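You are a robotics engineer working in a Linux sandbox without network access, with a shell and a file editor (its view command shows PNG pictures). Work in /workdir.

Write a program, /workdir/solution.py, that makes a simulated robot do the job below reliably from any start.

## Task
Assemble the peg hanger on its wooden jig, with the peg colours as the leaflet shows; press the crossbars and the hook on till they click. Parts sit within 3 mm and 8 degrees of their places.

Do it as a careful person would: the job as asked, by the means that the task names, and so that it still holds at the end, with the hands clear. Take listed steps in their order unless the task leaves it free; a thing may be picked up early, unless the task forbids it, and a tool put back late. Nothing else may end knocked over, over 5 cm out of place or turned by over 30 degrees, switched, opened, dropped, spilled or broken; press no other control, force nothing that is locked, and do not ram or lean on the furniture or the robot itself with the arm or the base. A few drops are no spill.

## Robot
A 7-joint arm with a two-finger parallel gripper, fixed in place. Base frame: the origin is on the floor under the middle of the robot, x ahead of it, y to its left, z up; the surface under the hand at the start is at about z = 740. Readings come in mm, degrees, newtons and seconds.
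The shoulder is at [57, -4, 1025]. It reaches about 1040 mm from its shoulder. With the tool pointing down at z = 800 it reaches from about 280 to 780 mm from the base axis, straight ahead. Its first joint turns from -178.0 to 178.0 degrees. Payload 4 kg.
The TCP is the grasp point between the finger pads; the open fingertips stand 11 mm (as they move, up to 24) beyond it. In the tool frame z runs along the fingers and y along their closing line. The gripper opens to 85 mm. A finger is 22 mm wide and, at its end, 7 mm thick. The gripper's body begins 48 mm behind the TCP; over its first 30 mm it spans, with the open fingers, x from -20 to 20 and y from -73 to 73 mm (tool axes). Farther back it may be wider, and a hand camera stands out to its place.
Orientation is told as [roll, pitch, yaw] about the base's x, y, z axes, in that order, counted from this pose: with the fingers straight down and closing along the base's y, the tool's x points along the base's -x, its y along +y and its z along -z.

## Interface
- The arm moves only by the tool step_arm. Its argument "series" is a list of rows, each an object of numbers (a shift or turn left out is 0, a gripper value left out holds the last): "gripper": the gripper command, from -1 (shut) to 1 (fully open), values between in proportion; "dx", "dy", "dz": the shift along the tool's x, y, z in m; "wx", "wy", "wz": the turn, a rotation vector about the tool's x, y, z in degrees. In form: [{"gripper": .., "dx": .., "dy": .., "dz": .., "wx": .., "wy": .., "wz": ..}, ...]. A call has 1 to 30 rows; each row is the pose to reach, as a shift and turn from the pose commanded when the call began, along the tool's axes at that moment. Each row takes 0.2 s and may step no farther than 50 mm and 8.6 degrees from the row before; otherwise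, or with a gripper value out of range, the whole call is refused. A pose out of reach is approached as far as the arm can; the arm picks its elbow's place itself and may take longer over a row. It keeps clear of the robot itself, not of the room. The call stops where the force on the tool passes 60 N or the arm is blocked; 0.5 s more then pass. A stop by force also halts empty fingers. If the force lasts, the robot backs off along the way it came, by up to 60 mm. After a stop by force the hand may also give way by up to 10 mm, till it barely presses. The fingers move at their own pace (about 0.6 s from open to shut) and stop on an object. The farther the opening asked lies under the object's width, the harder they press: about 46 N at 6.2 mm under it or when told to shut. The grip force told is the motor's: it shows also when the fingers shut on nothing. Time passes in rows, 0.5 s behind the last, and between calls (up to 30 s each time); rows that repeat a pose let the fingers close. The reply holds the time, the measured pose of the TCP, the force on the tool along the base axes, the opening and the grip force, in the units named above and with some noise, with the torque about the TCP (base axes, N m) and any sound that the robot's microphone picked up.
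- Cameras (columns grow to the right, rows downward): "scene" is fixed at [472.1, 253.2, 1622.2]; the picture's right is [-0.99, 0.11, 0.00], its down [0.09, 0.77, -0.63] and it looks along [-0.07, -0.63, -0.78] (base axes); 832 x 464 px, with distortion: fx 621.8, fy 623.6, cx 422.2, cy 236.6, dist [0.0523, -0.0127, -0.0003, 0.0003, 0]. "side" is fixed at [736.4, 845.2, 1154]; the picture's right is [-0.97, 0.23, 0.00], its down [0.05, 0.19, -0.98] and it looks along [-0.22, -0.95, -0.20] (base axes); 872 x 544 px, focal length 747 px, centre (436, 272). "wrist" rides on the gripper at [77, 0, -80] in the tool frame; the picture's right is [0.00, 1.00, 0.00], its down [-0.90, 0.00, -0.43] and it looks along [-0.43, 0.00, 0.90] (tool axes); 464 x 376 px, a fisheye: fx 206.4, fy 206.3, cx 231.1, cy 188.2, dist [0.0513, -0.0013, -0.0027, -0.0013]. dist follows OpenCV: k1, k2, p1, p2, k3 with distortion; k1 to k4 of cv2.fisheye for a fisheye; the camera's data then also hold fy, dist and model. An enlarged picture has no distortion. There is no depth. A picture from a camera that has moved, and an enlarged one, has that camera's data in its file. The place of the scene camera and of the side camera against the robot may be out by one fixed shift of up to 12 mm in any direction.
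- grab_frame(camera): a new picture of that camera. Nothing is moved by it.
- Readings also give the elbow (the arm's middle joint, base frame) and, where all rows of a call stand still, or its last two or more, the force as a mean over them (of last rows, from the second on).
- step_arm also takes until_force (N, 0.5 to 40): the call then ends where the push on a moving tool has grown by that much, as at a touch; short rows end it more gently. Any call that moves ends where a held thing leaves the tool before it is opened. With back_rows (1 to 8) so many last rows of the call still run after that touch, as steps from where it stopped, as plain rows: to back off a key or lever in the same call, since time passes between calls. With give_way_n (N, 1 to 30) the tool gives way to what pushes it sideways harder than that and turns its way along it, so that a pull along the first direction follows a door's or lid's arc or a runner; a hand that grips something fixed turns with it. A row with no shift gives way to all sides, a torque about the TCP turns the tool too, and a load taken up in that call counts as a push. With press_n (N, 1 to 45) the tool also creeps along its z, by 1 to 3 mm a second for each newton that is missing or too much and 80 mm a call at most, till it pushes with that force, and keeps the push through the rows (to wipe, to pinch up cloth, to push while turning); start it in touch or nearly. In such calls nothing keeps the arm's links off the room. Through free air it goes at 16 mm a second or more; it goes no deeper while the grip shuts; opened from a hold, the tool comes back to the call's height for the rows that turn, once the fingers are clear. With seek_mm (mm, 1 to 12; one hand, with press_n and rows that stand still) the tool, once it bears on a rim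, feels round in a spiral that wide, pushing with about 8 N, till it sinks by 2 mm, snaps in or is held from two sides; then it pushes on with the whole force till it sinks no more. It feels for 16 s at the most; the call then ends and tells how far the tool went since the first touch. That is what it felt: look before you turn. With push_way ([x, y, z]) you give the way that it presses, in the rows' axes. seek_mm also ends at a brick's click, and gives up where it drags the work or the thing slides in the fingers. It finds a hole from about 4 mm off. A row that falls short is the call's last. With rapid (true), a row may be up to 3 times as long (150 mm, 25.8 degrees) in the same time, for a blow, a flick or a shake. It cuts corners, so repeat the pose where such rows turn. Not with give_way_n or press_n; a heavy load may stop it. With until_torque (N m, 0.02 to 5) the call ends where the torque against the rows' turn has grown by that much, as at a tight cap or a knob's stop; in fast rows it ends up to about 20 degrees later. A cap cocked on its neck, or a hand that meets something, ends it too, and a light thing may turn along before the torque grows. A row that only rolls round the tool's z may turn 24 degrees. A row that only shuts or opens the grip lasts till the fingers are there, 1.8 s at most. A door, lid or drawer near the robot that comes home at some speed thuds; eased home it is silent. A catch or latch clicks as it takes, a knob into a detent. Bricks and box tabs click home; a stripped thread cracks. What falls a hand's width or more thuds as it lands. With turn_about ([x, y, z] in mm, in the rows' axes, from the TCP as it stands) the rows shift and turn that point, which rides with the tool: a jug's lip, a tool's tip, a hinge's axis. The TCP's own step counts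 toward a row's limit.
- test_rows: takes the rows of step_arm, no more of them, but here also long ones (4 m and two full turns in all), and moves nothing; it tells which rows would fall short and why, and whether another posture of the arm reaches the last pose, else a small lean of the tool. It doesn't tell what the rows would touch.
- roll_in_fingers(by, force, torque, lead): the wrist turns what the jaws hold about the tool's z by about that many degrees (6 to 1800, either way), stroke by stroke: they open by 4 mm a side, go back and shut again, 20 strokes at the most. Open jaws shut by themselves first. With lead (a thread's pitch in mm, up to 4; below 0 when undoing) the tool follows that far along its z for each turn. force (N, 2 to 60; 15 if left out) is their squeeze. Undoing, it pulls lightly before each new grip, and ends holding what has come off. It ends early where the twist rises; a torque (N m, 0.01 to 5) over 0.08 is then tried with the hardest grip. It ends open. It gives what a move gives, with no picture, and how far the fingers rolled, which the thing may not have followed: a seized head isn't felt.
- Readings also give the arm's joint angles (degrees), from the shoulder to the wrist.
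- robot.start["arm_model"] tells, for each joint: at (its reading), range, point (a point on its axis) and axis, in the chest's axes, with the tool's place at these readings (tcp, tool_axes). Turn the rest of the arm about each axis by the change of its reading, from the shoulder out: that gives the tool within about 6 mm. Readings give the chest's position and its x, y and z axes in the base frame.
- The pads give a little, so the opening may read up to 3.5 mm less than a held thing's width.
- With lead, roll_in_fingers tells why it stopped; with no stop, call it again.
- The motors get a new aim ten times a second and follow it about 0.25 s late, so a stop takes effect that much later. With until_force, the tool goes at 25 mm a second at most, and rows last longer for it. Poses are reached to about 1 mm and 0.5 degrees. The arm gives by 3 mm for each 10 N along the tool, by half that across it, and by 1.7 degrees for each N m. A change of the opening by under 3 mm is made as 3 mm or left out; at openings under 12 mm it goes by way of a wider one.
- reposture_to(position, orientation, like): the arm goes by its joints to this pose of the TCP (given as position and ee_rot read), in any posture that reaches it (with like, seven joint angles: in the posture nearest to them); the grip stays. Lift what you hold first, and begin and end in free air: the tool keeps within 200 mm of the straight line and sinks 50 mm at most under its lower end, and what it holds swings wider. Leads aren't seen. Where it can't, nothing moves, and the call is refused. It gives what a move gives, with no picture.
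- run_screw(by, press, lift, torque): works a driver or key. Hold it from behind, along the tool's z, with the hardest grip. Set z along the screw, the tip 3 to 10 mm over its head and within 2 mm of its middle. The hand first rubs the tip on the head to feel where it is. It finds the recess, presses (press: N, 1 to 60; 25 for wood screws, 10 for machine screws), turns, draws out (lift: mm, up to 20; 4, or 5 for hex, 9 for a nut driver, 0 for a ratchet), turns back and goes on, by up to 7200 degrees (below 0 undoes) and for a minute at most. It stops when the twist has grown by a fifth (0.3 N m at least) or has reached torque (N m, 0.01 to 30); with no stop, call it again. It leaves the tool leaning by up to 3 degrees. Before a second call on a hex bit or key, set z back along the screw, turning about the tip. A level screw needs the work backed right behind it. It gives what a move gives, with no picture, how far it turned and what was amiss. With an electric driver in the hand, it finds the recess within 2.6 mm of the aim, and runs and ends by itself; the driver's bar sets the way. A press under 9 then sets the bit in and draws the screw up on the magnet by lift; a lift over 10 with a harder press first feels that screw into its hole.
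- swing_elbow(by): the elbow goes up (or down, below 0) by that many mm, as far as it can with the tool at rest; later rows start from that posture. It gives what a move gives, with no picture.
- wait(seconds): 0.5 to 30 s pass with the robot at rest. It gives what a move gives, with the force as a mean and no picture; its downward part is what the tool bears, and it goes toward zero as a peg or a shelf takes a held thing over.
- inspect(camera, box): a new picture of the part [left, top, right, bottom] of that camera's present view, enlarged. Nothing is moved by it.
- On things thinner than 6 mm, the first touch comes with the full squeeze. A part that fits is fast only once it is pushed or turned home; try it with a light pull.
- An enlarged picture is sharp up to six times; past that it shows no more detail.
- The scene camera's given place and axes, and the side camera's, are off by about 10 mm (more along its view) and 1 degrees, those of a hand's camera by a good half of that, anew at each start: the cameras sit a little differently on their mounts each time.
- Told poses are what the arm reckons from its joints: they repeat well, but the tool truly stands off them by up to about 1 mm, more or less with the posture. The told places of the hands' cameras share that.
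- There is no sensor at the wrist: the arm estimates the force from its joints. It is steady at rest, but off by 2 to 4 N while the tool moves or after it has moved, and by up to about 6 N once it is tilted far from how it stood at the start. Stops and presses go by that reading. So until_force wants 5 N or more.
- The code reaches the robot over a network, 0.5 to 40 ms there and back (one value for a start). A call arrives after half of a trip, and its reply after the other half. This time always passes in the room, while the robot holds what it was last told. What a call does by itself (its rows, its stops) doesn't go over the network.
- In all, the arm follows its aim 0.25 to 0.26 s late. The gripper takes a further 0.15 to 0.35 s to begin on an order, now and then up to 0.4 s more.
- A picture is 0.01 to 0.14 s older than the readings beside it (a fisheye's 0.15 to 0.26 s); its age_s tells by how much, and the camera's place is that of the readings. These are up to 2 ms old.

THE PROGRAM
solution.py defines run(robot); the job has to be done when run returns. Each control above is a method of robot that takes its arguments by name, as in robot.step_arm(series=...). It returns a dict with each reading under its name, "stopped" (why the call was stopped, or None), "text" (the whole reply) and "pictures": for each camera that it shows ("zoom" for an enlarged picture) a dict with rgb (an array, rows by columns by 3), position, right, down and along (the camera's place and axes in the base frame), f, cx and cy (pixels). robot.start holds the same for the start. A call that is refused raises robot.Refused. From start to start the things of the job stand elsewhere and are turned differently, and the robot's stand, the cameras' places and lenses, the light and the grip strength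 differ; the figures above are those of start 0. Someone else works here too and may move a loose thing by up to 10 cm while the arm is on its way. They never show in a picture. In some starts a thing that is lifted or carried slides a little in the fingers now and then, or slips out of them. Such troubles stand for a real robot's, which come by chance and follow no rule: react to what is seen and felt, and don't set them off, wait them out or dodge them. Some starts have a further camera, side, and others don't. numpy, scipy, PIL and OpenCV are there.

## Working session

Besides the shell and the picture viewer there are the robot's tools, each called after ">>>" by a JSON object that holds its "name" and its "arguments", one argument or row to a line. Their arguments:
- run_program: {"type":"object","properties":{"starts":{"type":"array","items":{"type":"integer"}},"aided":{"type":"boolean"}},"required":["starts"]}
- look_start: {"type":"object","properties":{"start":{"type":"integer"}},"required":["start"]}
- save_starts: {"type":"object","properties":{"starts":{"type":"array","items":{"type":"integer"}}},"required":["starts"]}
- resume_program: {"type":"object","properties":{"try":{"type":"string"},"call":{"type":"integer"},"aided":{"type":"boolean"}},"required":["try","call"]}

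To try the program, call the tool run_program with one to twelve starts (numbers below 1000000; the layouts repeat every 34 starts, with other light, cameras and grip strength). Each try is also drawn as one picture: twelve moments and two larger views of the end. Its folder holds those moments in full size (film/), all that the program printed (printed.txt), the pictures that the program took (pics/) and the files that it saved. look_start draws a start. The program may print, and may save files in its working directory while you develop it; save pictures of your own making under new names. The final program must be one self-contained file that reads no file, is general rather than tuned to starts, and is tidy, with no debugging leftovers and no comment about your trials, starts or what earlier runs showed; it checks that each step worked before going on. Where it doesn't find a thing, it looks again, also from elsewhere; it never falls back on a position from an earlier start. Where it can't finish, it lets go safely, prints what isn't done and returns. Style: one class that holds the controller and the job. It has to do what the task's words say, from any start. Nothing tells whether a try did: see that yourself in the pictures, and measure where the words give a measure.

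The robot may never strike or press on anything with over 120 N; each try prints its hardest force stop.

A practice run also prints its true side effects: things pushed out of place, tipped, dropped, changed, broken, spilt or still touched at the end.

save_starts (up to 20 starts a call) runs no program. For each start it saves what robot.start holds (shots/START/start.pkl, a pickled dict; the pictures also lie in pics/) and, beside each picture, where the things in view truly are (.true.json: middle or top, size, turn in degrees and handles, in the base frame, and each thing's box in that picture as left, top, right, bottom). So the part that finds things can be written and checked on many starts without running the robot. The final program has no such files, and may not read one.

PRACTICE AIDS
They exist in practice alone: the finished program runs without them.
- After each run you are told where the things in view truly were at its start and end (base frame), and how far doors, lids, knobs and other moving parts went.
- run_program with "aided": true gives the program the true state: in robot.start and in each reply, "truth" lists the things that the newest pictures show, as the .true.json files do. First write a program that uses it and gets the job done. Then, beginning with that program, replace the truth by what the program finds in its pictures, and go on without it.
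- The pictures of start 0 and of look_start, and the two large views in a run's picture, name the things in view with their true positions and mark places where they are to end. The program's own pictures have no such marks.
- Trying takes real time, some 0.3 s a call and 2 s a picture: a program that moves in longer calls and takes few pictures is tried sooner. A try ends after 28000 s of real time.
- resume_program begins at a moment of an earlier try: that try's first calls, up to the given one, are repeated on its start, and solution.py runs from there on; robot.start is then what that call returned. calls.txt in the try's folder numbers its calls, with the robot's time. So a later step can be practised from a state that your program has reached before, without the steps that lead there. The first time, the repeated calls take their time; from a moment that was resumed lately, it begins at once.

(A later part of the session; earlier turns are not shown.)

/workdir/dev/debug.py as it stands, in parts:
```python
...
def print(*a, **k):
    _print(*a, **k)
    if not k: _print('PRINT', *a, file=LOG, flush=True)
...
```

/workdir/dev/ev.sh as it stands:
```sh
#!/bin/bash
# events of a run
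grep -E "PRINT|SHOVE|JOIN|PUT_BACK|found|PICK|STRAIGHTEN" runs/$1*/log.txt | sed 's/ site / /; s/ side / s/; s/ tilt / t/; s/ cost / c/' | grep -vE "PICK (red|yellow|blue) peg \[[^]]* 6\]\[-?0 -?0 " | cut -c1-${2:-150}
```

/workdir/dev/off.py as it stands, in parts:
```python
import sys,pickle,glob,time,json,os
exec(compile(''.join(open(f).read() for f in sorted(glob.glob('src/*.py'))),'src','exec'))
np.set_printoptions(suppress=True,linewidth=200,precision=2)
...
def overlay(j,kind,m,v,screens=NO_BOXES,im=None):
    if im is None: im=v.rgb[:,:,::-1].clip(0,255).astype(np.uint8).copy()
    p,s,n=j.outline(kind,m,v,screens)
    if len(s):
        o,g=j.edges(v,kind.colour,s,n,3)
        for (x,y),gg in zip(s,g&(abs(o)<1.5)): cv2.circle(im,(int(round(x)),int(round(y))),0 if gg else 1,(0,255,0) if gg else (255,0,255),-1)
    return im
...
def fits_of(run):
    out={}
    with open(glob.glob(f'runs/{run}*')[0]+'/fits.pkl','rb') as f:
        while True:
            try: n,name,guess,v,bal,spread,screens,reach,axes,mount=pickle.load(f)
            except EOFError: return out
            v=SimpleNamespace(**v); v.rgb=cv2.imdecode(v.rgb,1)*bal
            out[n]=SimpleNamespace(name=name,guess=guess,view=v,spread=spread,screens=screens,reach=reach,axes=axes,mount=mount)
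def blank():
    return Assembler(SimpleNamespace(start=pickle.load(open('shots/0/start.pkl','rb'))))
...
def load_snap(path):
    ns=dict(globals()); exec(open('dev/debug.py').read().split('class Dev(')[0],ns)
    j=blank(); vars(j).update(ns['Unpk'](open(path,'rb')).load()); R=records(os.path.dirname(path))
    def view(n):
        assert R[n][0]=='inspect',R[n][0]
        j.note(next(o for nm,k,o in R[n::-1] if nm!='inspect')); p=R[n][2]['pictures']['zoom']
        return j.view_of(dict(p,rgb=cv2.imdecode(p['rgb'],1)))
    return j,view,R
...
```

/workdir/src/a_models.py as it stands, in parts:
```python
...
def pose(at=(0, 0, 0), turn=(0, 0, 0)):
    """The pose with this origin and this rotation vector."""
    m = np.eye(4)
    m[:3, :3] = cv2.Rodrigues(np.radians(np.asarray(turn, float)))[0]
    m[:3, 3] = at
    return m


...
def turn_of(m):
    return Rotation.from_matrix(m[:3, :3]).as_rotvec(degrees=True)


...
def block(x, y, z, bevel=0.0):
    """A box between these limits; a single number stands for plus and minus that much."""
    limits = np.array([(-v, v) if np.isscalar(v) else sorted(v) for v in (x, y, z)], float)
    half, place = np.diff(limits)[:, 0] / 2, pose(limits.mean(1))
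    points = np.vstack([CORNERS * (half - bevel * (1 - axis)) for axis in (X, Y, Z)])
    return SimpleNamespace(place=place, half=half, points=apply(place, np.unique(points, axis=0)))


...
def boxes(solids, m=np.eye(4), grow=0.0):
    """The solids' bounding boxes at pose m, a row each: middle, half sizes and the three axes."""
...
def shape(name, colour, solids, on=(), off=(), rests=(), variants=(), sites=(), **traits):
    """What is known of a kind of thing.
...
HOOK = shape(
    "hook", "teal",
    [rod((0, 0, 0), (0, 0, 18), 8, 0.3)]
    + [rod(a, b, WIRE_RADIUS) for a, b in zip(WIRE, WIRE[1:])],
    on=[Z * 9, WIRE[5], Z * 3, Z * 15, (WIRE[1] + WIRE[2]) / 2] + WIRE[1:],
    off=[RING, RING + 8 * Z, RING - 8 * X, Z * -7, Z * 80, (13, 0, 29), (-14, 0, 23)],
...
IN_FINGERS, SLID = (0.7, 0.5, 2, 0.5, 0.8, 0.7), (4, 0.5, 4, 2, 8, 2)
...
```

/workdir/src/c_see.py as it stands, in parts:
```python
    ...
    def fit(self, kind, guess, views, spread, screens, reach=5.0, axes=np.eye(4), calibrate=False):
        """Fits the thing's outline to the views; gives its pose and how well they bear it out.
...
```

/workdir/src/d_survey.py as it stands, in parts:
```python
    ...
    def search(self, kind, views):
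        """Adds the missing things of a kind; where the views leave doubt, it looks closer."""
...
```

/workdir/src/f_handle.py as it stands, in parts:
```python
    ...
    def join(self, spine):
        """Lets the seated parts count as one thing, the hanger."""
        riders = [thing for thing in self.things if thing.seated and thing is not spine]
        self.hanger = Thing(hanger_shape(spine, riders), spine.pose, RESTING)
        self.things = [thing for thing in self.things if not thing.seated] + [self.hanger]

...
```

```bash
cd /workdir; for s in 353 363 361 371 360; do echo == $s; bash dev/ev.sh 038_start$s 150 | grep -v "found crossbar\|found spine"; done; grep -B6 "hook is not where" runs/038_start353/log.txt | cut -c1-170
```

```text
== 353
#33   found hook [-70.8 79.7 9.5][-85.9 -47.9 43.9]
#35 PICK hook [-70.8 79.7 9.5][-85.9 -47.9 43.9] [0 0 17] w 16 s1 t-10 0 0 c26 -> [315.9 87.9 9.5][-0 -132.7 121.6]
#48 PICK spine [371.5 32.8 0][-0 0 107.4] [0 0 5] w 16 s1 t0 0 0 c0 -> [0 0 70][0 0 0]
#64 PICK crossbar [144.5 38.9 -0][-0 -0 96.1] [50 0 4] w 19 s1 t0 0 0 c27 -> [75 0 80][0 0 90]
#88 PICK crossbar [209.7 20.6 -0][0 0 95.3] [0 0 4] w 19 s1 t0 0 0 c0 -> [0 0 80][0 0 90]
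#109 PICK crossbar [261.6 40 0][-0 0 91.5] [0 0 4] w 19 s1 t0 0 0 c0 -> [-75 0 80][0 0 90]
PRINT the fingers have missed the crossbar
#140   found hook [316.7 86.9 9.5][-0.4 -132.5 121.5]
#140 PICK crossbar [163.2 39.9 -0][-0 0 88.5] [0 0 4] w 19 s1 t0 0 0 c0 -> [-75 0 80][0 0 90]
#401 PICK hook [316.7 86.9 9.5][-0.4 -132.5 121.5] [0 0 10] w 16 s1 t0 0 0 c0 -> [220.1 31.9 9.5][-72.9 72.9 -66.8]
#412 PICK hook [220.5 32.4 9.5][-72.8 73.1 -67] [0 0 17] w 16 s1 t-42 0 0 c26 -> [315.9 72.1 -0][0 0 120]
#424 PICK hook [316 72.5 0][0 -0 120.1] [0 0 24] w 6 s1 t0 0 0 c0 -> [0 0 88][0 0 0]
PRINT the hook is not where it should be
PRINT no hook is to be found
PRINT no hook is to be found
#586 STRAIGHTEN [-115 25 -79 93 10 80 81]
PRINT no hook is to be found
#650 STRAIGHTEN [-116 35 -92 93 21 83 67]
PRINT no hook is to be found
PRINT Not done: hook
PRINT calls 707 cpu 122 clock 1211.5
== 363
#16 STRAIGHTEN [-134 33 -89 97 8 82 90]
#30 STRAIGHTEN [-175 26 -134 120 24 55 -13]
#37   found hook [-139.7 -38.1 9.5][-15 125.4 -115]
#39 PICK hook [-139.7 -38.1 9.5][-15 125.4 -115] [-15 0 56] w 11 s1 t-4 0 0 c70 -> [272.1 56.1 9.5][-95 -0 -0]
PRINT the fingers have missed the hook
#67   found hook [-139.8 -35.8 9.5][-14.5 125.7 -115.2]
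#67 PICK hook [-139.8 -35.8 9.5][-14.5 125.7 -115.2] [15 0 56] w 11 s-1 t-4 0 0 c87 -> [161 94 9.5][-85.3 49.3 -45.1]
PRINT the fingers have missed the hook
#94   found hook [-148.3 -38.4 9.5][-22.9 120.9 -110.8]
#94 PICK hook [-148.3 -38.4 9.5][-22.9 120.9 -110.8] [-15 0 56] w 11 s1 t4 0 0 c72 -> [-192.1 -87.9 9.5][-72.9 -72.9 66.8]
PRINT the fingers have missed the hook
#121   found hook [-155 -43.9 9.5][-31.7 115.1 -105.5]
#121 PICK spine [321.3 -40.5 -0][-0 0 92.4] [0 0 5] w 16 s1 t0 0 0 c0 -> [0 0 70][0 0 0]
PRINT the fingers met something near the spine
#145   found hook [-155 -43.9 9.5][-31.8 115 -105.4]
#145 PICK spine [301.2 55.5 -0][-0 0 92.4] [0 0 5] w 16 s1 t0 0 0 c1 -> [0 0 70][0 0 0]
#161 PICK crossbar [257.6 -6.3 -0][-0 0 107.3] [0 0 4] w 19 s1 t0 0 0 c0 -> [75 0 80][0 0 90]
#178 PICK crossbar [363.6 -101.3 0][0 0 -92.3] [0 0 4] w 19 s-1 t0 0 0 c0 -> [0 0 80][-0 -0 -90]
#196 PICK crossbar [197.8 -5.4 -0][0 0 90.7] [0 0 4] w 19 s1 t0 0 0 c0 -> [-75 0 80][0 0 90]
#466 PICK hook [-155 -43.9 9.5][-31.8 115 -105.4] [0 0 17] w 16 s-1 t0 0 -18 c38 -> [216.1 11.9 9.5][-72.9 72.9 -66.8]
#479 PICK hook [216.6 12.5 9.5][-72.9 73.1 -67] [0 0 17] w 16 s1 t-42 0 0 c26 -> [331.9 12.1 -0][0 0 120]
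#492 PICK hook [331.8 12.2 0][0 0 120.2] [0 0 24] w 6 s1 t0 0 0 c0 -> [0 0 88][0 0 0]
PRINT The hanger is assembled.
PRINT calls 518 cpu 172 clock 1004.7
== 361
#33   found hook [-22.5 78.8 9.5][-94.9 -4.5 4.1]
#35 PICK hook [-22.5 78.8 9.5][-94.9 -4.5 4.1] [0 0 10] w 16 s-1 t10 0 0 c44 -> [312.1 36.1 9.5][-95 -0 -0]
#47 PICK spine [326.4 -78.6 -0][0 -0 80.6] [25 0 5] w 16 s1 t20 0 0 c15 -> [0 0 70][0 0 0]
PRINT the spine cannot be made out in the fingers
#79   found hook [311.1 35.7 9.5][-95 0.4 -0.3]
#79 PICK spine [-87.6 132.2 0][-0 0 -0.2] [0 0 5] w 16 s1 t0 0 0 c0 -> [0 0 70][0 0 0]
#95 PICK crossbar [137 61.9 0][-0 -0 -82.8] [-20 0 4] w 19 s-1 t4 0 0 c22 -> [75 0 80][-0 -0 -90]
#127 PICK crossbar [196.3 26.5 0][-0 0 98.6] [0 0 4] w 19 s1 t0 0 0 c0 -> [0 0 80][0 0 90]
#145 PICK crossbar [264.2 17.7 0][-0 0 87.6] [0 0 4] w 19 s1 t0 0 0 c0 -> [-75 0 80][0 0 90]
#419 PICK hook [311.1 35.7 9.5][-95 0.4 -0.3] [0 0 17] w 16 s1 t-42 0 0 c42 -> [251.9 72.1 -0][0 0 120]
#434 PICK hook [252.2 72.1 0][0 0 119.7] [0 0 24] w 6 s1 t0 0 0 c0 -> [0 0 88][0 0 0]
PRINT The hanger is assembled.
PRINT calls 462 cpu 62 clock 799.4
== 371
#33   found hook [-183.9 115.6 9.5][-94.7 8.4 -7.7]
#35 PICK spine [313.8 -79.9 0][-0 0 100.7] [0 0 5] w 16 s1 t4 0 0 c2 -> [0 0 70][0 0 0]
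PRINT the fingers met something near the spine
#58   found hook [-183.9 115.9 9.5][-94.7 8.6 -7.8]
#58 PICK spine [320.9 -11.8 0][-0 0 100.6] [0 0 5] w 16 s1 t0 0 0 c0 -> [0 0 70][0 0 0]
#74 PICK crossbar [-30.8 115.4 -0][0 0 -175.5] [20 0 4] w 19 s1 t-4 0 0 c14 -> [75 0 80][0 0 90]
#107 PICK crossbar [154.4 20.7 -0][-0 0 83.8] [20 0 4] w 19 s1 t4 0 0 c23 -> [0 0 80][0 0 90]
PRINT the arm was stopped on its way (stopped in row 7: the held thing left the tool; the commanded pose is now the measured one)
#138   found hook [-183.9 116.2 9.5][-94.7 8.5 -7.8]
#138 PICK crossbar [154.1 21 -0][-0 0 83.9] [50 0 4] w 19 s1 t0 0 0 c25 -> [0 0 80][0 0 90]
#163 PICK crossbar [222.8 34.9 0][-0 -0 88] [0 0 4] w 19 s1 t0 0 0 c0 -> [-75 0 80][0 0 90]
#438 PICK hook [-183.9 116.2 9.5][-94.7 8.5 -7.8] [0 0 17] w 16 s-1 t0 0 0 c2 -> [283.1 34.2 9.5][-85.3 -49.3 45.1]
#450 PICK hook [283.1 33.7 9.5][-85.3 -49.2 45.1] [0 0 17] w 16 s1 t-42 0 0 c39 -> [251.9 52.1 -0][0 0 120]
#463 PICK hook [251.9 52.5 0][0 0 120] [0 0 24] w 6 s1 t0 0 0 c0 -> [0 0 88][0 0 0]
PRINT The hanger is assembled.
PRINT calls 489 cpu 61 clock 840.8
== 360
#33   found hook [-314.6 -5.8 15.5][-62 87.7 -80.3]
#35 PICK spine [344.5 -1.9 -0][0 -0 90.1] [0 0 5] w 16 s1 t4 0 0 c2 -> [0 0 70][0 0 0]
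#51 PICK crossbar [107.5 82.1 -0][0 -0 -3.9] [50 0 4] w 19 s1 t0 0 0 c25 -> [75 0 80][0 0 90]
PRINT the fingers have missed the crossbar
#82   found hook [-314.7 -5.9 15.5][-62 87.6 -80.3]
#82 PICK crossbar [286.5 32.7 0][-0 -0 -92.5] [0 0 4] w 19 s-1 t0 0 0 c0 -> [75 0 80][-0 -0 -90]
#103 PICK crossbar [225.5 3.2 0][-0 -0 -92.5] [0 0 4] w 19 s-1 t0 0 0 c0 -> [0 0 80][-0 -0 -90]
#136 PICK crossbar [122.8 140.6 -0][0 0 -5.2] [0 0 4] w 19 s-1 t0 0 0 c2 -> [-75 0 80][-0 -0 -90]
#309 PICK yellow peg [-185.2 10.1 5.9][0 0 -0] [0 0 62] w 12 s1 t0 0 0 c0 -> [0 68 51][0 0 0]
#412 PICK hook [-314.7 -5.9 15.5][-62 87.6 -80.3] [15 0 56] w 11 s-1 t0 0 0 c38 -> [252.1 36.1 9.5][-95 -0 -0]
#423 PICK hook [252 35.6 9.5][-95 0.1 -0.1] [0 0 10] w 16 s-1 t0 0 0 c4 -> [221 54 9.5][-85.3 49.3 -45.1]
#434 PICK hook [221 54.1 9.5][-85.3 49.3 -45.2] [0 0 17] w 16 s1 t-42 0 0 c29 -> [251.9 72.1 -0][0 0 120]
#447 PICK hook [251.8 72 0][-0 -0 119.9] [0 0 24] w 6 s1 t0 0 0 c0 -> [0 0 88][0 0 0]
PRINT The hanger is assembled.
PRINT calls 473 cpu 85 clock 859.3
#449  step3  [13.5 -1 142.3] psi 2 lean 20 err [0.4 -0.6 14.9] 0.4 F [-3 6 28] op 6.5  
#450  step3  [13.7 -1.1 142.2] psi 2 lean 20 err [0.6 -0.7 17.8] 0.6 F [-4 8 33] op 6.5  
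#451  step3  [13.7 -1.1 142.2] psi 2 lean 20 err [0 0 1.5] 0.1 F [0 0 7] op 6.5  
#452  step3 g14 [13.6 -1.1 142.2] psi 2 lean 20 err [-0.1 0.1 1.5] 0.1 F [2 -1 2] op 14.8  
#453  step8  [37.7 -0.9 208.3] psi 2 lean 20 err [-0.1 -0.4 0.4] 0.1 F [0 -1 1] op 14.8  
#454  fit253 hook v1 sup 0.06 [0.7 -0.4 93.7][-0.2 0.7 -9.3] d [0.6 0.2 5.7] [-0.2 0.7 -9.3]
PRINT the hook is not where it should be
```

View /workdir/runs/038_start353/film.png

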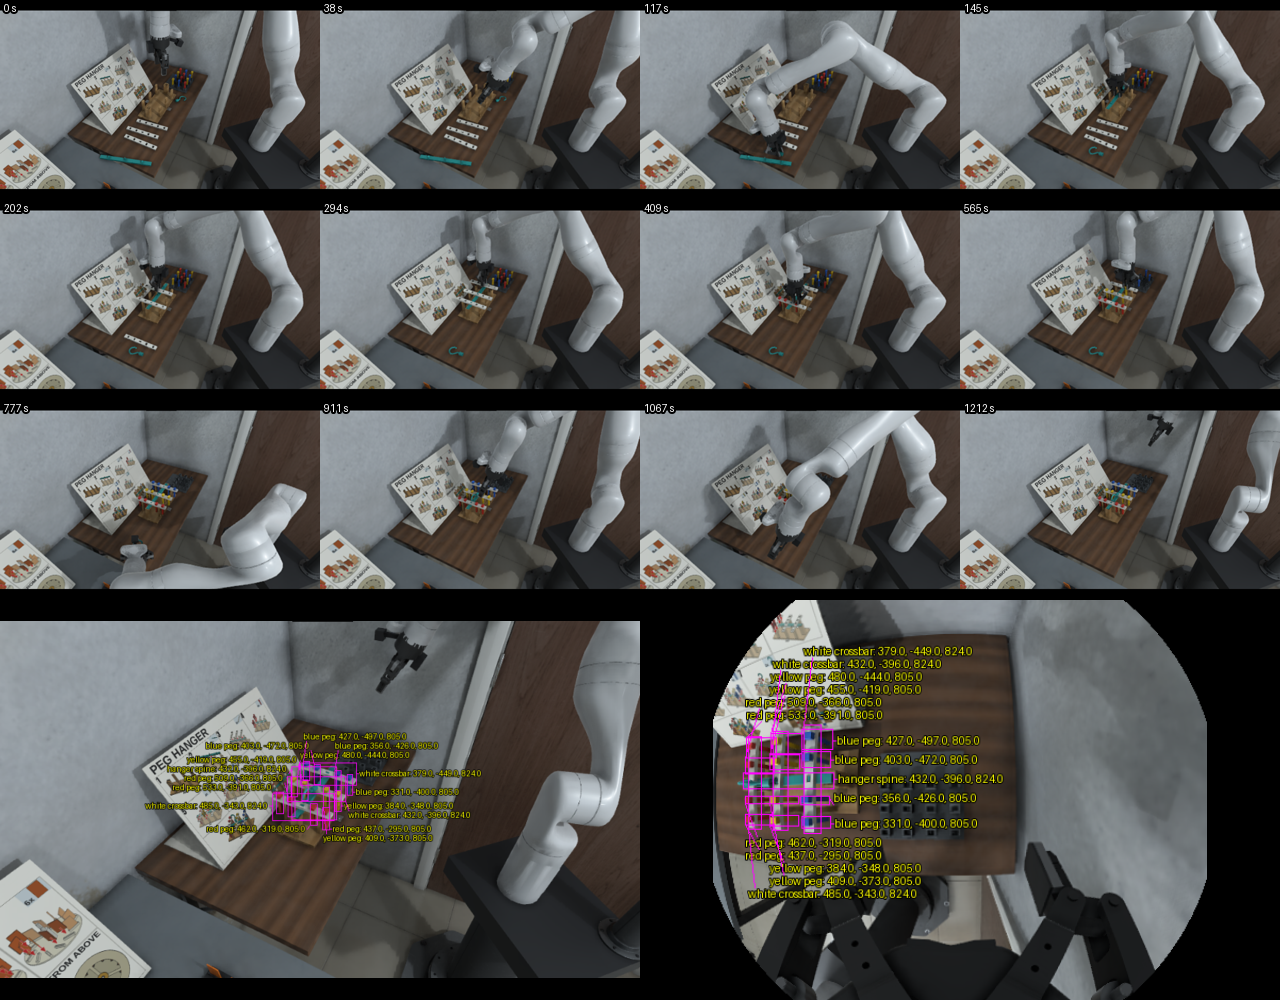

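```bash
cd /workdir && sed -n '/^#424 PICK hook/,/^#455/p' runs/038_start353/log.txt | cut -c1-160; grep "hook v" runs/038_start353/log.txt | tail -42 | head -14 | cut -c1-140; python - <<'E'
import cv2,numpy as np,glob,re
log=open('runs/038_start353/log.txt').read()
ns=[int(n) for n in re.findall(r'fit(\d+) (?:hook|spine) v1',log)][-4:]
ims=[cv2.imread(f'runs/038_start353/fit{n}.jpg') for n in ns]
h=max(i.shape[0] for i in ims)
cv2.imwrite('v/a.png',np.hstack([np.pad(i,((0,h-i.shape[0]),(0,4),(0,0))) for i in ims])); print(ns)
E
```

```text
#424 PICK hook [316 72.5 0][0 -0 120.1] site [0 0 24] w 6 side 1 tilt 0 0 0 cost 0 -> [0 0 88][0 0 0]
#426  step27 g22 [315.7 71.9 113.7] psi 120 lean 0 err [-0.3 -0.5 0.2] 0.3 F [0 -2 0] op 23.0  
#427  fit192 hook v1 sup 0.90 [314.1 71.8 0][-0 0.1 117.8] d [-1.8 -0.7 0] [-0.1 -0 -2.4]
#428  step3  [313.7 71.4 103.5] psi 118 lean 0 err [-0.4 -0.4 -0] 0.1 F [1 0 1] op 23.0  
#429  step17 uf [313.9 71.9 43.1] psi 118 lean 0 err [-0.2 0.1 -0.4] 0.1 F [0 -1 1] op 23.0  
#430  step3 g0 [314.1 71.7 44.3] psi 118 lean 0 err [-0.1 -0.1 0.8] 0.1 F [0 -1 3] op 6.5  
#431  step7  [314.1 71.2 83.1] psi 118 lean 0 err [-0 -0.6 -0.4] 0.1 F [2 -1 0] op 6.5  
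#431 INSERT hook
#432  step22  [-0.3 0 160.2] psi -0 lean 0 err [-0.2 0 0.9] 0.3 F [2 -2 -1] op 6.5  
#433  fit193 hook v1 sup 0.53 [-0.1 0.2 44.1][0 -180 -0] d [-0.1 0.3 -0.2] [-0.2 -0 0]
#434  fit222 spine v1 sup 0.94 [0.5 -0.5 70][-0 0 0] d [0.5 -0.5 0] [-0 0 0]
#435  step4  [4.6 -0.7 153.5] psi 0 lean 9 err [0.6 -0.3 -0] 0.3 F [0 -1 1] op 6.5  
#436  step9 uf [3.8 -0.2 145.7] psi 0 lean 9 err [-0.2 0.2 0.2] 0.2 F [0 -2 2] op 6.5  
#437  step9 uf [3.6 -0.3 144] psi 0 lean 9 err [-0.1 -0 8] 0.2 F [1 -1 2] op 6.5 stopped in row 6: the force on the tool chang ["stopped in row 6: the force on 
#438  step10  [3.8 0.3 165.6] psi -0 lean 9 err [0.1 0.5 0.1] 0.2 F [0 0 0] op 6.5  
#439  step3  [3.8 0.2 165.5] psi -0 lean 9 err [0.3 0.1 -0] 0.2 F [0 0 0] op 6.5  
#440  fit223 hook v1 sup 0.50 [3.5 -0.2 50.7][-0 180 0] d [0.1 -0.1 0.2] [0.1 0.1 -0]
#441  fit252 spine v1 sup 0.71 [1.1 -0.4 70][0 -0 -0] d [1.1 -0.4 0] [0 -0 -0]
#442  step4  [13.5 -0.9 154.9] psi 2 lean 20 err [0 -0.2 -0] 0.3 F [2 -1 1] op 6.5  
#443  step9 uf [13 -0.8 146.4] psi 2 lean 20 err [-0.5 -0.1 -0.5] 0.3 F [1 -3 1] op 6.5  
#444  step9 uf [13.1 -0.4 142.4] psi 3 lean 20 err [0.1 0.4 5] 0.2 F [1 0 2] op 6.5 stopped in row 8: the force on the tool chang ["stopped in row 8: the force 
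#444   in at [0.1 0.4 2.5][0 0 0.2]
#445  step3  [13.2 -0.6 142.4] psi 2 lean 20 err [0.1 -0.2 3] 0.2 F [0 1 7] op 6.5  
#446  step3  [13.3 -0.7 142.4] psi 2 lean 20 err [0.1 -0.3 6] 0.2 F [-1 3 12] op 6.5  
#447  step3  [13.3 -0.8 142.4] psi 2 lean 20 err [0.2 -0.4 9] 0.3 F [-1 4 18] op 6.5  
#448  step3  [13.5 -0.8 142.3] psi 2 lean 20 err [0.4 -0.4 11.9] 0.4 F [-2 5 23] op 6.5  
#449  step3  [13.5 -1 142.3] psi 2 lean 20 err [0.4 -0.6 14.9] 0.4 F [-3 6 28] op 6.5  
#450  step3  [13.7 -1.1 142.2] psi 2 lean 20 err [0.6 -0.7 17.8] 0.6 F [-4 8 33] op 6.5  
#451  step3  [13.7 -1.1 142.2] psi 2 lean 20 err [0 0 1.5] 0.1 F [0 0 7] op 6.5  
#452  step3 g14 [13.6 -1.1 142.2] psi 2 lean 20 err [-0.1 0.1 1.5] 0.1 F [2 -1 2] op 14.8  
#453  step8  [37.7 -0.9 208.3] psi 2 lean 20 err [-0.1 -0.4 0.4] 0.1 F [0 -1 1] op 14.8  
#454  fit253 hook v1 sup 0.06 [0.7 -0.4 93.7][-0.2 0.7 -9.3] d [0.6 0.2 5.7] [-0.2 0.7 -9.3]
PRINT the hook is not where it should be
#455  step9  [38.4 -0.9 268.3] psi 2 lean 20 err [0.6 -0.1 -0] 0.1 F [0 -1 1] op 14.8  
#33  fit50 hook v9 sup 0.85 [-71.1 79.7 11.2][-85.8 -51.2 40.8] d [-1.7 -1.2 -1.8] [2.1 -3.3 -11.3]
#33  fit51 hook v9 sup 0.86 [-70.8 79.7 9.5][-85.9 -47.9 43.9] d [0.2 0 -0] [-0 -0 -0.4]
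#37  fit52 hook v1 sup 0.85 [-71 79.9 9.5][-85.9 -48 44] d [-0.2 0.1 0] [-0 -0 0.1]
#140  fit113 hook v9 sup 0.85 [316.7 86.9 9.2][2.1 131.2 -122.1] d [1.1 2.2 -2] [-0.8 -1.5 -5.5]
#140  fit114 hook v9 sup 0.80 [316.7 86.9 9.5][-0.4 -132.5 121.5] d [0 0.1 0] [-0 -0 0.1]
#403  fit190 hook v1 sup 0.87 [315.9 87 9.5][-0.7 -132.4 121.3] d [-1 0 0] [0 -0 -0.2]
#414  fit191 hook v1 sup 0.93 [221.9 31.3 9.5][-73.3 72.4 -66.5] d [1.4 -0.5 -0] [-0 -0.1 0.8]
#427  fit192 hook v1 sup 0.90 [314.1 71.8 0][-0 0.1 117.8] d [-1.8 -0.7 0] [-0.1 -0 -2.4]
#433  fit193 hook v1 sup 0.53 [-0.1 0.2 44.1][0 -180 -0] d [-0.1 0.3 -0.2] [-0.2 -0 0]
#440  fit223 hook v1 sup 0.50 [3.5 -0.2 50.7][-0 180 0] d [0.1 -0.1 0.2] [0.1 0.1 -0]
#454  fit253 hook v1 sup 0.06 [0.7 -0.4 93.7][-0.2 0.7 -9.3] d [0.6 0.2 5.7] [-0.2 0.7 -9.3]
#498  fit341 hook v9 sup 0.22 [54.9 -11.3 72.9][-18.1 1.4 2.6] d [0.8 2.2 -1.1] [2.8 2 -2.7]
#560  fit466 hook v9 sup 0.23 [54 -17.3 60.8][-0.5 -28.4 -174.6] d [-0 -1 -5.3] [2.6 0.8 8]
#624  fit591 hook v9 sup 0.28 [54.6 -10.4 73.9][-17.9 1.1 1.6] d [0.4 3.1 -0.1] [3 1.5 -3.7]
[222, 223, 252, 253]
```

View /workdir/v/a.png

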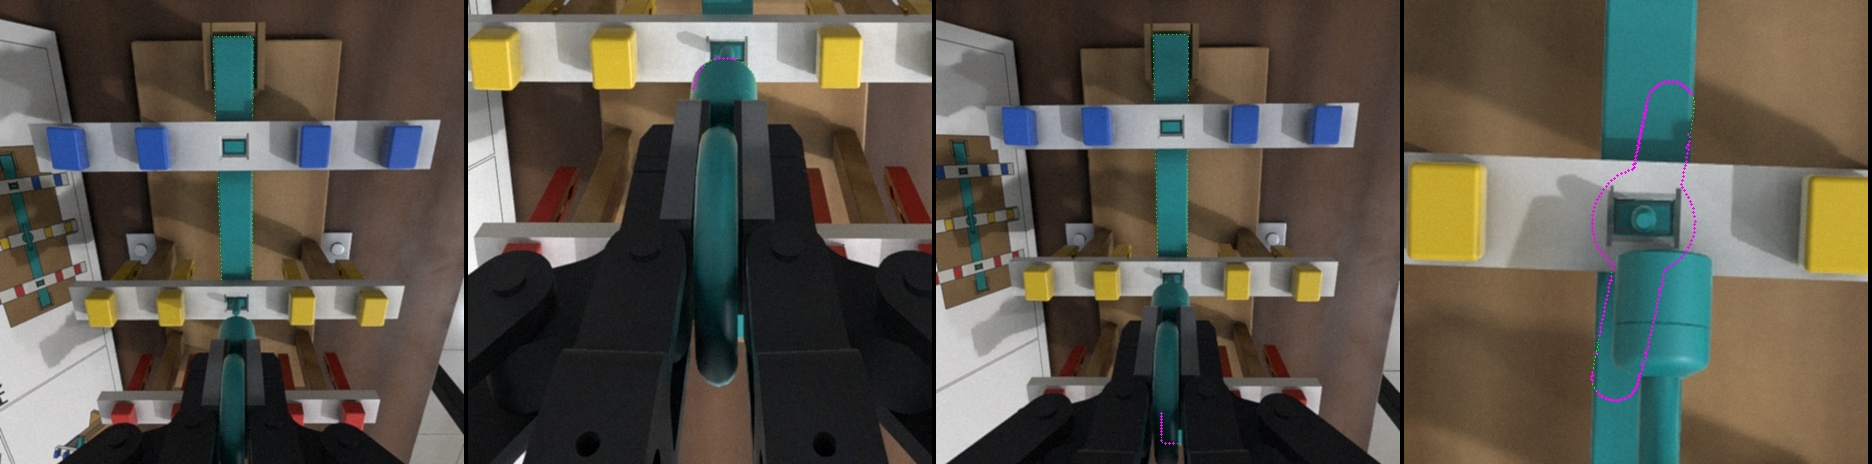

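```bash
cd /workdir && cat > /tmp/t.py <<'E'
exec(open('dev/off.py').read())
j,view,R=load_snap('runs/038_start353/snap455.pkl')
ns=[n for n in range(455,470) if R[n][0]=='inspect'][:3]; V=[view(n) for n in ns]
cv2.imwrite('v/a.png',np.hstack([v.rgb[:,:,::-1].clip(0,255).astype(np.uint8) for v in V]))
E
python /tmp/t.py; for f in runs/03[68]_*/log.txt; do grep -A2 "INSERT hook" $f | grep "hook v1" | awk '{printf "%s ", $6}'; done; echo; for f in runs/03[68]_*/log.txt; do grep -A8 "INSERT hook" $f | grep "in at" | cut -c1-60; done
```

```text
0.86 0.65 0.75 0.50 0.61 0.49 0.62 0.67 0.67 0.53 0.56 0.52 0.66 0.47 0.67 0.64 0.68 
#485   in at [0.3 -0.4 1][-0.1 -0.1 -0.1]
#537   in at [0.3 0 1.1][0 -0.1 0.1]
#393   in at [0.1 -0.5 1.1][-0 -0 0.2]
#420   in at [-0.2 -0.1 1.3][0.1 0 0.2]
#418   in at [-0.5 -0.3 1.3][-0 -0 0]
#537   in at [0.1 -0.1 1.4][-0 0.1 -0.2]
#434   in at [0.3 -0.1 1.2][-0 0 0]
#392   in at [0 -0.8 0.8][0.1 -0.1 0.1]
#415   in at [-0.1 -0.2 1.4][0 -0.1 -0]
#460   in at [0.1 -0.4 1.1][-0 -0 -0.1]
#447   in at [-0.4 -0.1 1][-0.1 0.2 -0]
#506   in at [0.1 -0.1 0.8][-0.2 -0.1 0.3]
#399   in at [-0.6 -0.4 1.8][0.1 -0.1 0.2]
#476   in at [-0.3 -0.6 1][0 0.1 -0]
```

View /workdir/v/a.png

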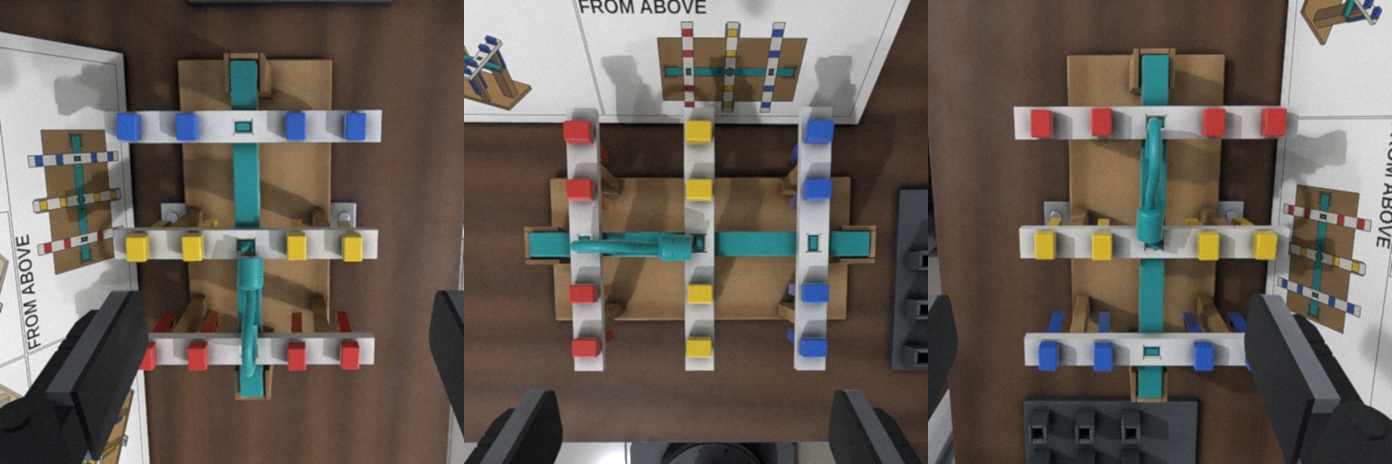

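```bash
cd /workdir && cat > /tmp/t.py <<'E'
import re
src=open('dev/off.py').read().replace("''.join(open(f).read() for f in sorted(glob.glob('src/*.py')))","''.join(open(f).read() for f in sorted(glob.glob('src/*.py'))).replace('keep &= (abs(y) >','keep &= (kind is HOOK and MODE) | (abs(y) >')")
MODE=0
exec(src)
j=blank(); j.fixtures['leaflet']=boxes([block(1,1,1)],pose((0,-900,0))); ims=[]
for d in sorted(glob.glob('runs/03[68]_*')):
    log=open(d+'/log.txt').read()
    if 'INSERT hook' not in log: continue
    n=int(re.search(r'fit(\d+) hook v1',log.split('INSERT hook')[1]).group(1))
    f=fits_of(d[5:])[n]; j.mount=f.mount; out=[]
    for MODE in (0,1):
        for sp,re_ in ((IN_FINGERS,4),(SLID,6)):
            m,s=j.fit(HOOK,f.guess,[f.view],sp,f.screens,re_,f.axes)
            dd=inv(f.axes)@m; g=inv(f.axes)@f.guess
            out.append(f'{s:.2f} {np.round(dd[:3,3]-g[:3,3],1)} {turn_of(dd@inv(g))[1]:.1f}'.ljust(30))
    print(d[-3:],*out)
    im=overlay(j,HOOK,m,f.view,f.screens); ims.append(im[:,120:344])
cv2.imwrite('v/a.png',np.vstack([np.hstack(ims[:8]),np.hstack(ims[8:16])]))
E
python /tmp/t.py
```

```text
Traceback (most recent call last):
  File "/tmp/t.py", line 13, in <module>
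    m,s=j.fit(HOOK,f.guess,[f.view],sp,f.screens,re_,f.axes)
        ~~~~~^^^^^^^^^^^^^^^^^^^^^^^^^^^^^^^^^^^^^^^^^^^^^^^
  File "src", line 807, in fit
  File "src", line 751, in outline
numpy._core._exceptions._UFuncOutputCastingError: Cannot cast ufunc 'bitwise_and' output from dtype('int64') to dtype('bool') with casting rule 'same_kind'
```

View /workdir/v/a.png

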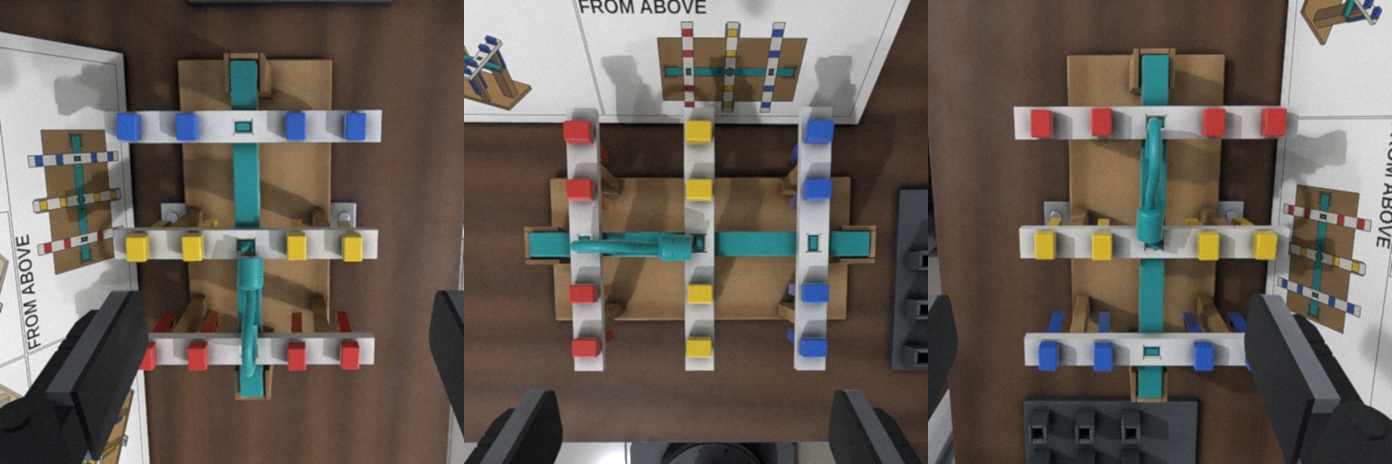

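```bash
cd /workdir && sed -i 's/(kind is HOOK and MODE)/bool(kind is HOOK and MODE)/' /tmp/t.py && cp /tmp/t.py dev/t_hookhold.py && python /tmp/t.py
```

```text
342 0.86 [-0.1  0.2  0.2] -0.0     0.73 [-0.9  0.2  1.5] -1.2     0.55 [ 0.3  0.4 -0.8] 0.4      0.53 [-3.   0.1  5.4] -1.5    
344 0.65 [ 0.   0.1 -0. ] 0.0      0.60 [-0.1  0.1  0.2] -0.1     0.53 [ 0.4  0.1 -0.8] 0.2      0.53 [-3.3  0.4  5.6] -3.6    
348 0.75 [0.1 0.4 0.3] 0.0         0.77 [-0.   0.5  0.5] 0.0      0.57 [ 0.5  0.5 -0.6] 0.4      0.44 [-0.7  0.5  1.6] -2.4    
350 0.50 [0.2 0.1 0.1] 0.1         0.51 [ 0.4  0.2 -0.1] 0.7      0.52 [ 0.3  0.3 -0.3] 0.1      0.65 [-3.1  0.5  5.2] -3.4    
357 0.61 [ 0.1 -0.   0. ] 0.0      0.57 [ 0.3 -0.1 -0.4] 0.6      0.70 [ 0.3 -0.  -0.4] 0.3      0.72 [ 0.8 -0.1 -1.4] -0.5    
364 0.49 [0.2 0.2 0.5] 0.1         0.71 [ 0.5  0.3 -0.1] 0.4      0.46 [0.2 0.2 0.4] -0.1        0.67 [-2.8  0.5  5.5] -3.0    
367 0.62 [0.2 0.1 0.5] 0.1         0.72 [-0.   0.2  0.8] -0.4     0.51 [ 0.8  0.2 -0.9] 0.7      0.57 [-2.1  0.4  4.4] -2.6    
340 0.67 [0.1 0.4 0.5] 0.0         0.80 [-0.7  0.5  1.8] -1.0     0.56 [ 0.3  0.5 -0. ] 0.2      0.64 [-3.2  0.5  5.6] -3.3    
351 0.67 [0.4 0.2 0.9] 0.2         0.68 [ 1.   0.2 -0. ] 0.9      0.42 [0.6 0.2 0.4] 0.5         0.47 [ 1.   0.2 -0.1] 1.1     
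353 0.53 [-0.1  0.4 -0.2] -0.0     0.72 [-1.7  0.6  2.3] -2.2     0.58 [ 0.2  0.5 -0.8] 0.1      0.45 [-1.8  0.6  2.2] -3.1    
359 0.56 [ 0.   0.1 -0. ] 0.0      0.63 [-0.1  0.1  0.2] 0.2      0.56 [ 0.3  0.1 -0.8] 0.2      0.42 [-1.9  0.2  3. ] -4.0    
360 0.52 [0.1 0.2 0.3] 0.0         0.62 [-0.   0.3  0.6] 0.1      0.58 [ 0.4  0.3 -0.3] 0.4      0.47 [-0.2  0.4  0.7] -1.4    
361 0.66 [0.2 0.3 0.2] 0.1         0.73 [-0.1  0.4  0.7] -0.1     0.54 [ 0.5  0.3 -0.5] 0.3      0.59 [-2.6  0.6  4.8] -2.9    
362 0.47 [ 0.2 -0.1  0.5] 0.1      0.57 [-0.8 -0.3  1.8] -1.1     0.46 [ 0.1 -0.   0.7] -0.2     0.69 [-1.3 -0.2  2.7] -1.7    
363 0.67 [0.1 0.  0.5] 0.1         0.62 [0.2 0.  0.3] 0.2         0.54 [0.3 0.1 0.1] 0.2         0.68 [-2.6  0.2  4.8] -3.0    
365 0.64 [ 0.1  0.1 -0.1] 0.0      0.64 [ 0.3  0.2 -0.5] 0.5      0.52 [ 0.3  0.1 -0.5] 0.3      0.58 [ 0.3  0.1 -0.5] 0.4     
371 0.68 [0.1 0.  0.3] 0.1         0.60 [0.1 0.  0.2] -0.1        0.50 [ 0.4  0.  -0.5] 0.3      0.42 [-1.7  0.3  3.4] -3.4    
```

View /workdir/v/a.png

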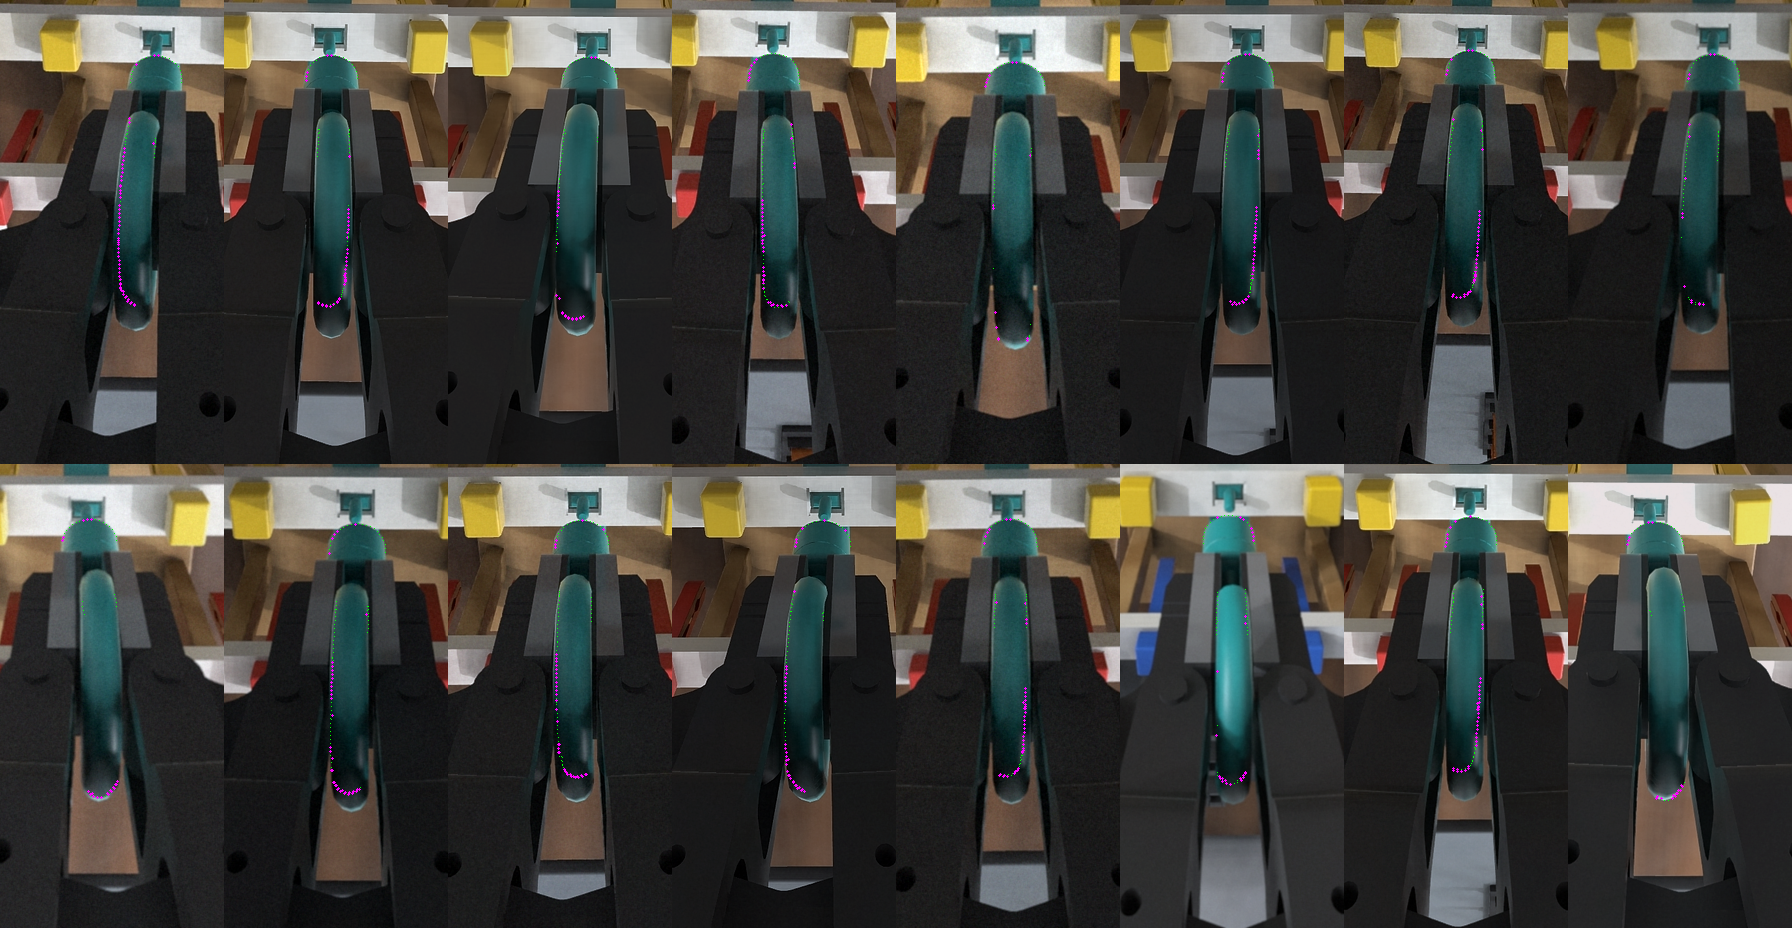

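```bash
cd /workdir && for f in runs/03[568]_*/log.txt; do echo -n "${f:14:3}: "; sed -n '/INSERT hook/,$p' $f | grep -B1 -E "snap|PRESS_HOME" | grep -oE "F \[[^]]*\]|PRESS_HOME|snap" | tr '\n' ' '; echo; done; echo; sed -n '/INSERT hook/,$p' runs/038_start351/log.txt | head -32 | cut -c1-130; grep -h "spine cannot" -B4 runs/038_start361/log.txt | cut -c1-170
```

```text
218: 
219: F [-6 6 22] F [-7 8 26] snap 
220: F [-2 4 14] F [-1 4 16] snap 
222: PRESS_HOME F [-2 4 24] F [-1 6 29] snap 
342: F [-4 3 23] F [-4 4 26] snap 
344: F [-7 6 23] F [-8 6 25] snap 
348: F [-5 5 18] F [-6 5 21] snap 
350: F [-3 4 15] F [-5 5 19] snap 
352: 
357: F [-5 4 25] F [-5 6 30] snap 
364: PRESS_HOME F [-6 4 28] F [-7 6 30] snap 
367: F [-6 4 20] F [-8 4 23] snap 
340: F [-3 7 26] F [-4 7 29] snap 
351: F [-5 4 18] F [-6 5 21] snap 
353: 
359: PRESS_HOME F [-6 4 25] F [-7 5 28] snap 
360: F [-4 4 22] F [-5 5 26] snap 
361: F [-6 7 31] F [0 0 4] snap 
362: F [-3 4 19] F [-2 5 21] snap 
363: F [-2 2 18] F [-4 3 21] snap 
365: F [-2 4 16] F [-4 6 21] snap 
371: F [-3 3 17] F [-4 6 21] snap 

#386 INSERT hook
#387  step23  [-0.7 -0.1 157.1] psi 0 lean 0 err [-0.1 -0.1 -1.2] 0.2 F [-1 1 1] op 6.5  
#388  fit140 hook v1 sup 0.67 [-0.3 0.2 44.3][0 -179.9 0.2] d [0.3 0.2 0.9] [-0.1 0.2 0]
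#389  fit141 spine v1 sup 0.94 [0.8 0 70][-0 0 0] d [0.8 0 -0] [-0 0 0]
#390  step3  [0.3 -0.2 147.5] psi 0 lean 0 err [-0.2 -0.1 0.2] 0.2 F [-1 1 1] op 6.5  
#391  step9 uf [0.6 -0.2 139.3] psi 0 lean 0 err [0.1 -0.1 0] 0.2 F [-1 1 1] op 6.5  
#392  step9 uf [0.4 -1 133.1] psi 0 lean 0 err [-0.1 -0.9 3.3] 0.2 F [-2 2 5] op 6.5  
#392   in at [0 -0.8 0.8][0.1 -0.1 0.1]
#393  step3  [0.4 -1 132.9] psi 0 lean 0 err [-0.1 -0.9 6.1] 0.2 F [-3 3 10] op 6.5  
#394  step3  [0.3 -1 132.8] psi 0 lean 0 err [-0.2 -0.9 9] 0.2 F [-4 4 14] op 6.5  
#395  step3  [0.4 -1 132.6] psi 0 lean 0 err [-0.1 -0.9 11.8] 0.1 F [-5 4 18] op 6.5  
#396  step3  [0.2 -0.7 131.7] psi 0 lean 1 err [-0.3 -0.7 13.9] 0.3 F [-6 5 21] op 6.5  ['heard: snap']
#397  step2  [-0.1 -0.8 131.7] psi 0 lean 1 err [-0.4 -0.1 1.5] 0.3 F [-3 2 4] op 6.5  
#398  step3 g14 [-0.2 -0.7 131.6] psi 0 lean 1 err [-0.4 -0 1.4] 0.4 F [-1 1 0] op 14.8  
#399  step8  [-1.2 -1.5 201.9] psi 0 lean 1 err [0.1 -0.9 0.3] 0.0 F [-1 0 -1] op 14.8  
#399 REVIEW
#400  step6 g85 [-16.1 30.2 247.9] psi -0 lean 15 err [0.2 0.2 0.1] 0.1 F [0 0 0] op 85.0  
#402  step20 g85 [-0 65.1 243.6] psi 90 lean 20 err [-0 0.1 0.1] 0.4 F [-2 1 1] op 85.0  
#404  step20 g85 [16.4 30.1 246.9] psi 180 lean 15 err [0.1 0.1 -0.9] 0.2 F [-2 0 1] op 85.0  
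#405  fit142 spine v3 sup 0.92 [-0.6 -0.2 69.7][-0.5 -0.5 0.1] d [-0.8 -0 -0.3] [-0.5 -0.5 0.1]
#405  fit143 red peg v3 sup 0.81 [74.6 -67.6 32.2][0.1 0.3 -0.3] d [-0.2 0.4 1.2] [0.1 0.3 -0.3]
#405  fit144 red peg v3 sup 0.77 [75.7 -32.9 32.3][-0.4 -0.7 -0.4] d [0.3 0.4 1.3] [-0.4 -0.7 -0.4]
#405  fit145 red peg v3 sup 0.76 [75.2 33.4 32.6][0.2 -0.4 0.5] d [-0 0.3 1.6] [0.2 -0.4 0.5]
#405  fit146 red peg v3 sup 0.84 [75.4 68.3 32][0.7 0.1 2.3] d [0.5 -0.1 0.9] [0.7 0.1 2.3]
#405  fit147 yellow peg v3 sup 0.66 [-0.1 -67.5 33.3][-0.1 -0 0.9] d [-0.2 0.6 2.3] [-0.1 -0 0.9]
#405  fit148 yellow peg v3 sup 0.77 [0.3 -32.6 33][-0.1 -0.1 0.4] d [0.3 0.5 2] [-0.1 -0.1 0.4]
#405  fit149 yellow peg v3 sup 0.83 [0.2 33.3 32.4][0.3 0.3 0.5] d [0.3 0.1 1.4] [0.3 0.3 0.5]
#405  fit150 yellow peg v3 sup 0.66 [-0.1 69.6 33][1.6 0.4 -1] d [0.2 0.6 2] [1.6 0.4 -1]
#405  fit151 blue peg v3 sup 0.83 [-75.1 -68 31.7][0.3 -0.2 0.1] d [-0.2 -0.2 0.7] [0.3 -0.2 0.1]
#405  fit152 blue peg v3 sup 0.77 [-75 -32.8 32.7][-0.2 -0.2 0.6] d [-0.1 0.4 1.7] [-0.2 -0.2 0.6]
#405  fit153 blue peg v3 sup 0.94 [-74.7 33.1 32.2][0.1 -0.2 -0.1] d [0.2 0.1 1.2] [0.1 -0.2 -0.1]
#405  fit154 blue peg v3 sup 0.80 [-74.7 68.8 32.4][1.1 -0.2 -1.4] d [0.1 0.2 1.4] [1.1 -0.2 -1.4]
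#53  step7  [330.6 -52.5 68.8] psi 80 lean 20 err [-0.2 0.2 0.5] 0.3 F [2 0 1] op 15.9  
#53 INSERT spine
#54  step24  [27.1 -0.5 123.3] psi 0 lean 20 err [0.5 -0.5 0.7] 0.1 F [0 -1 -1] op 15.9  
#55  fit54 spine v1 sup 0.14 [26.7 0.3 28.6][0.6 -179.6 0.2] d [-0 0.3 0.1] [-0 0.3 0.4]
PRINT the spine cannot be made out in the fingers
```

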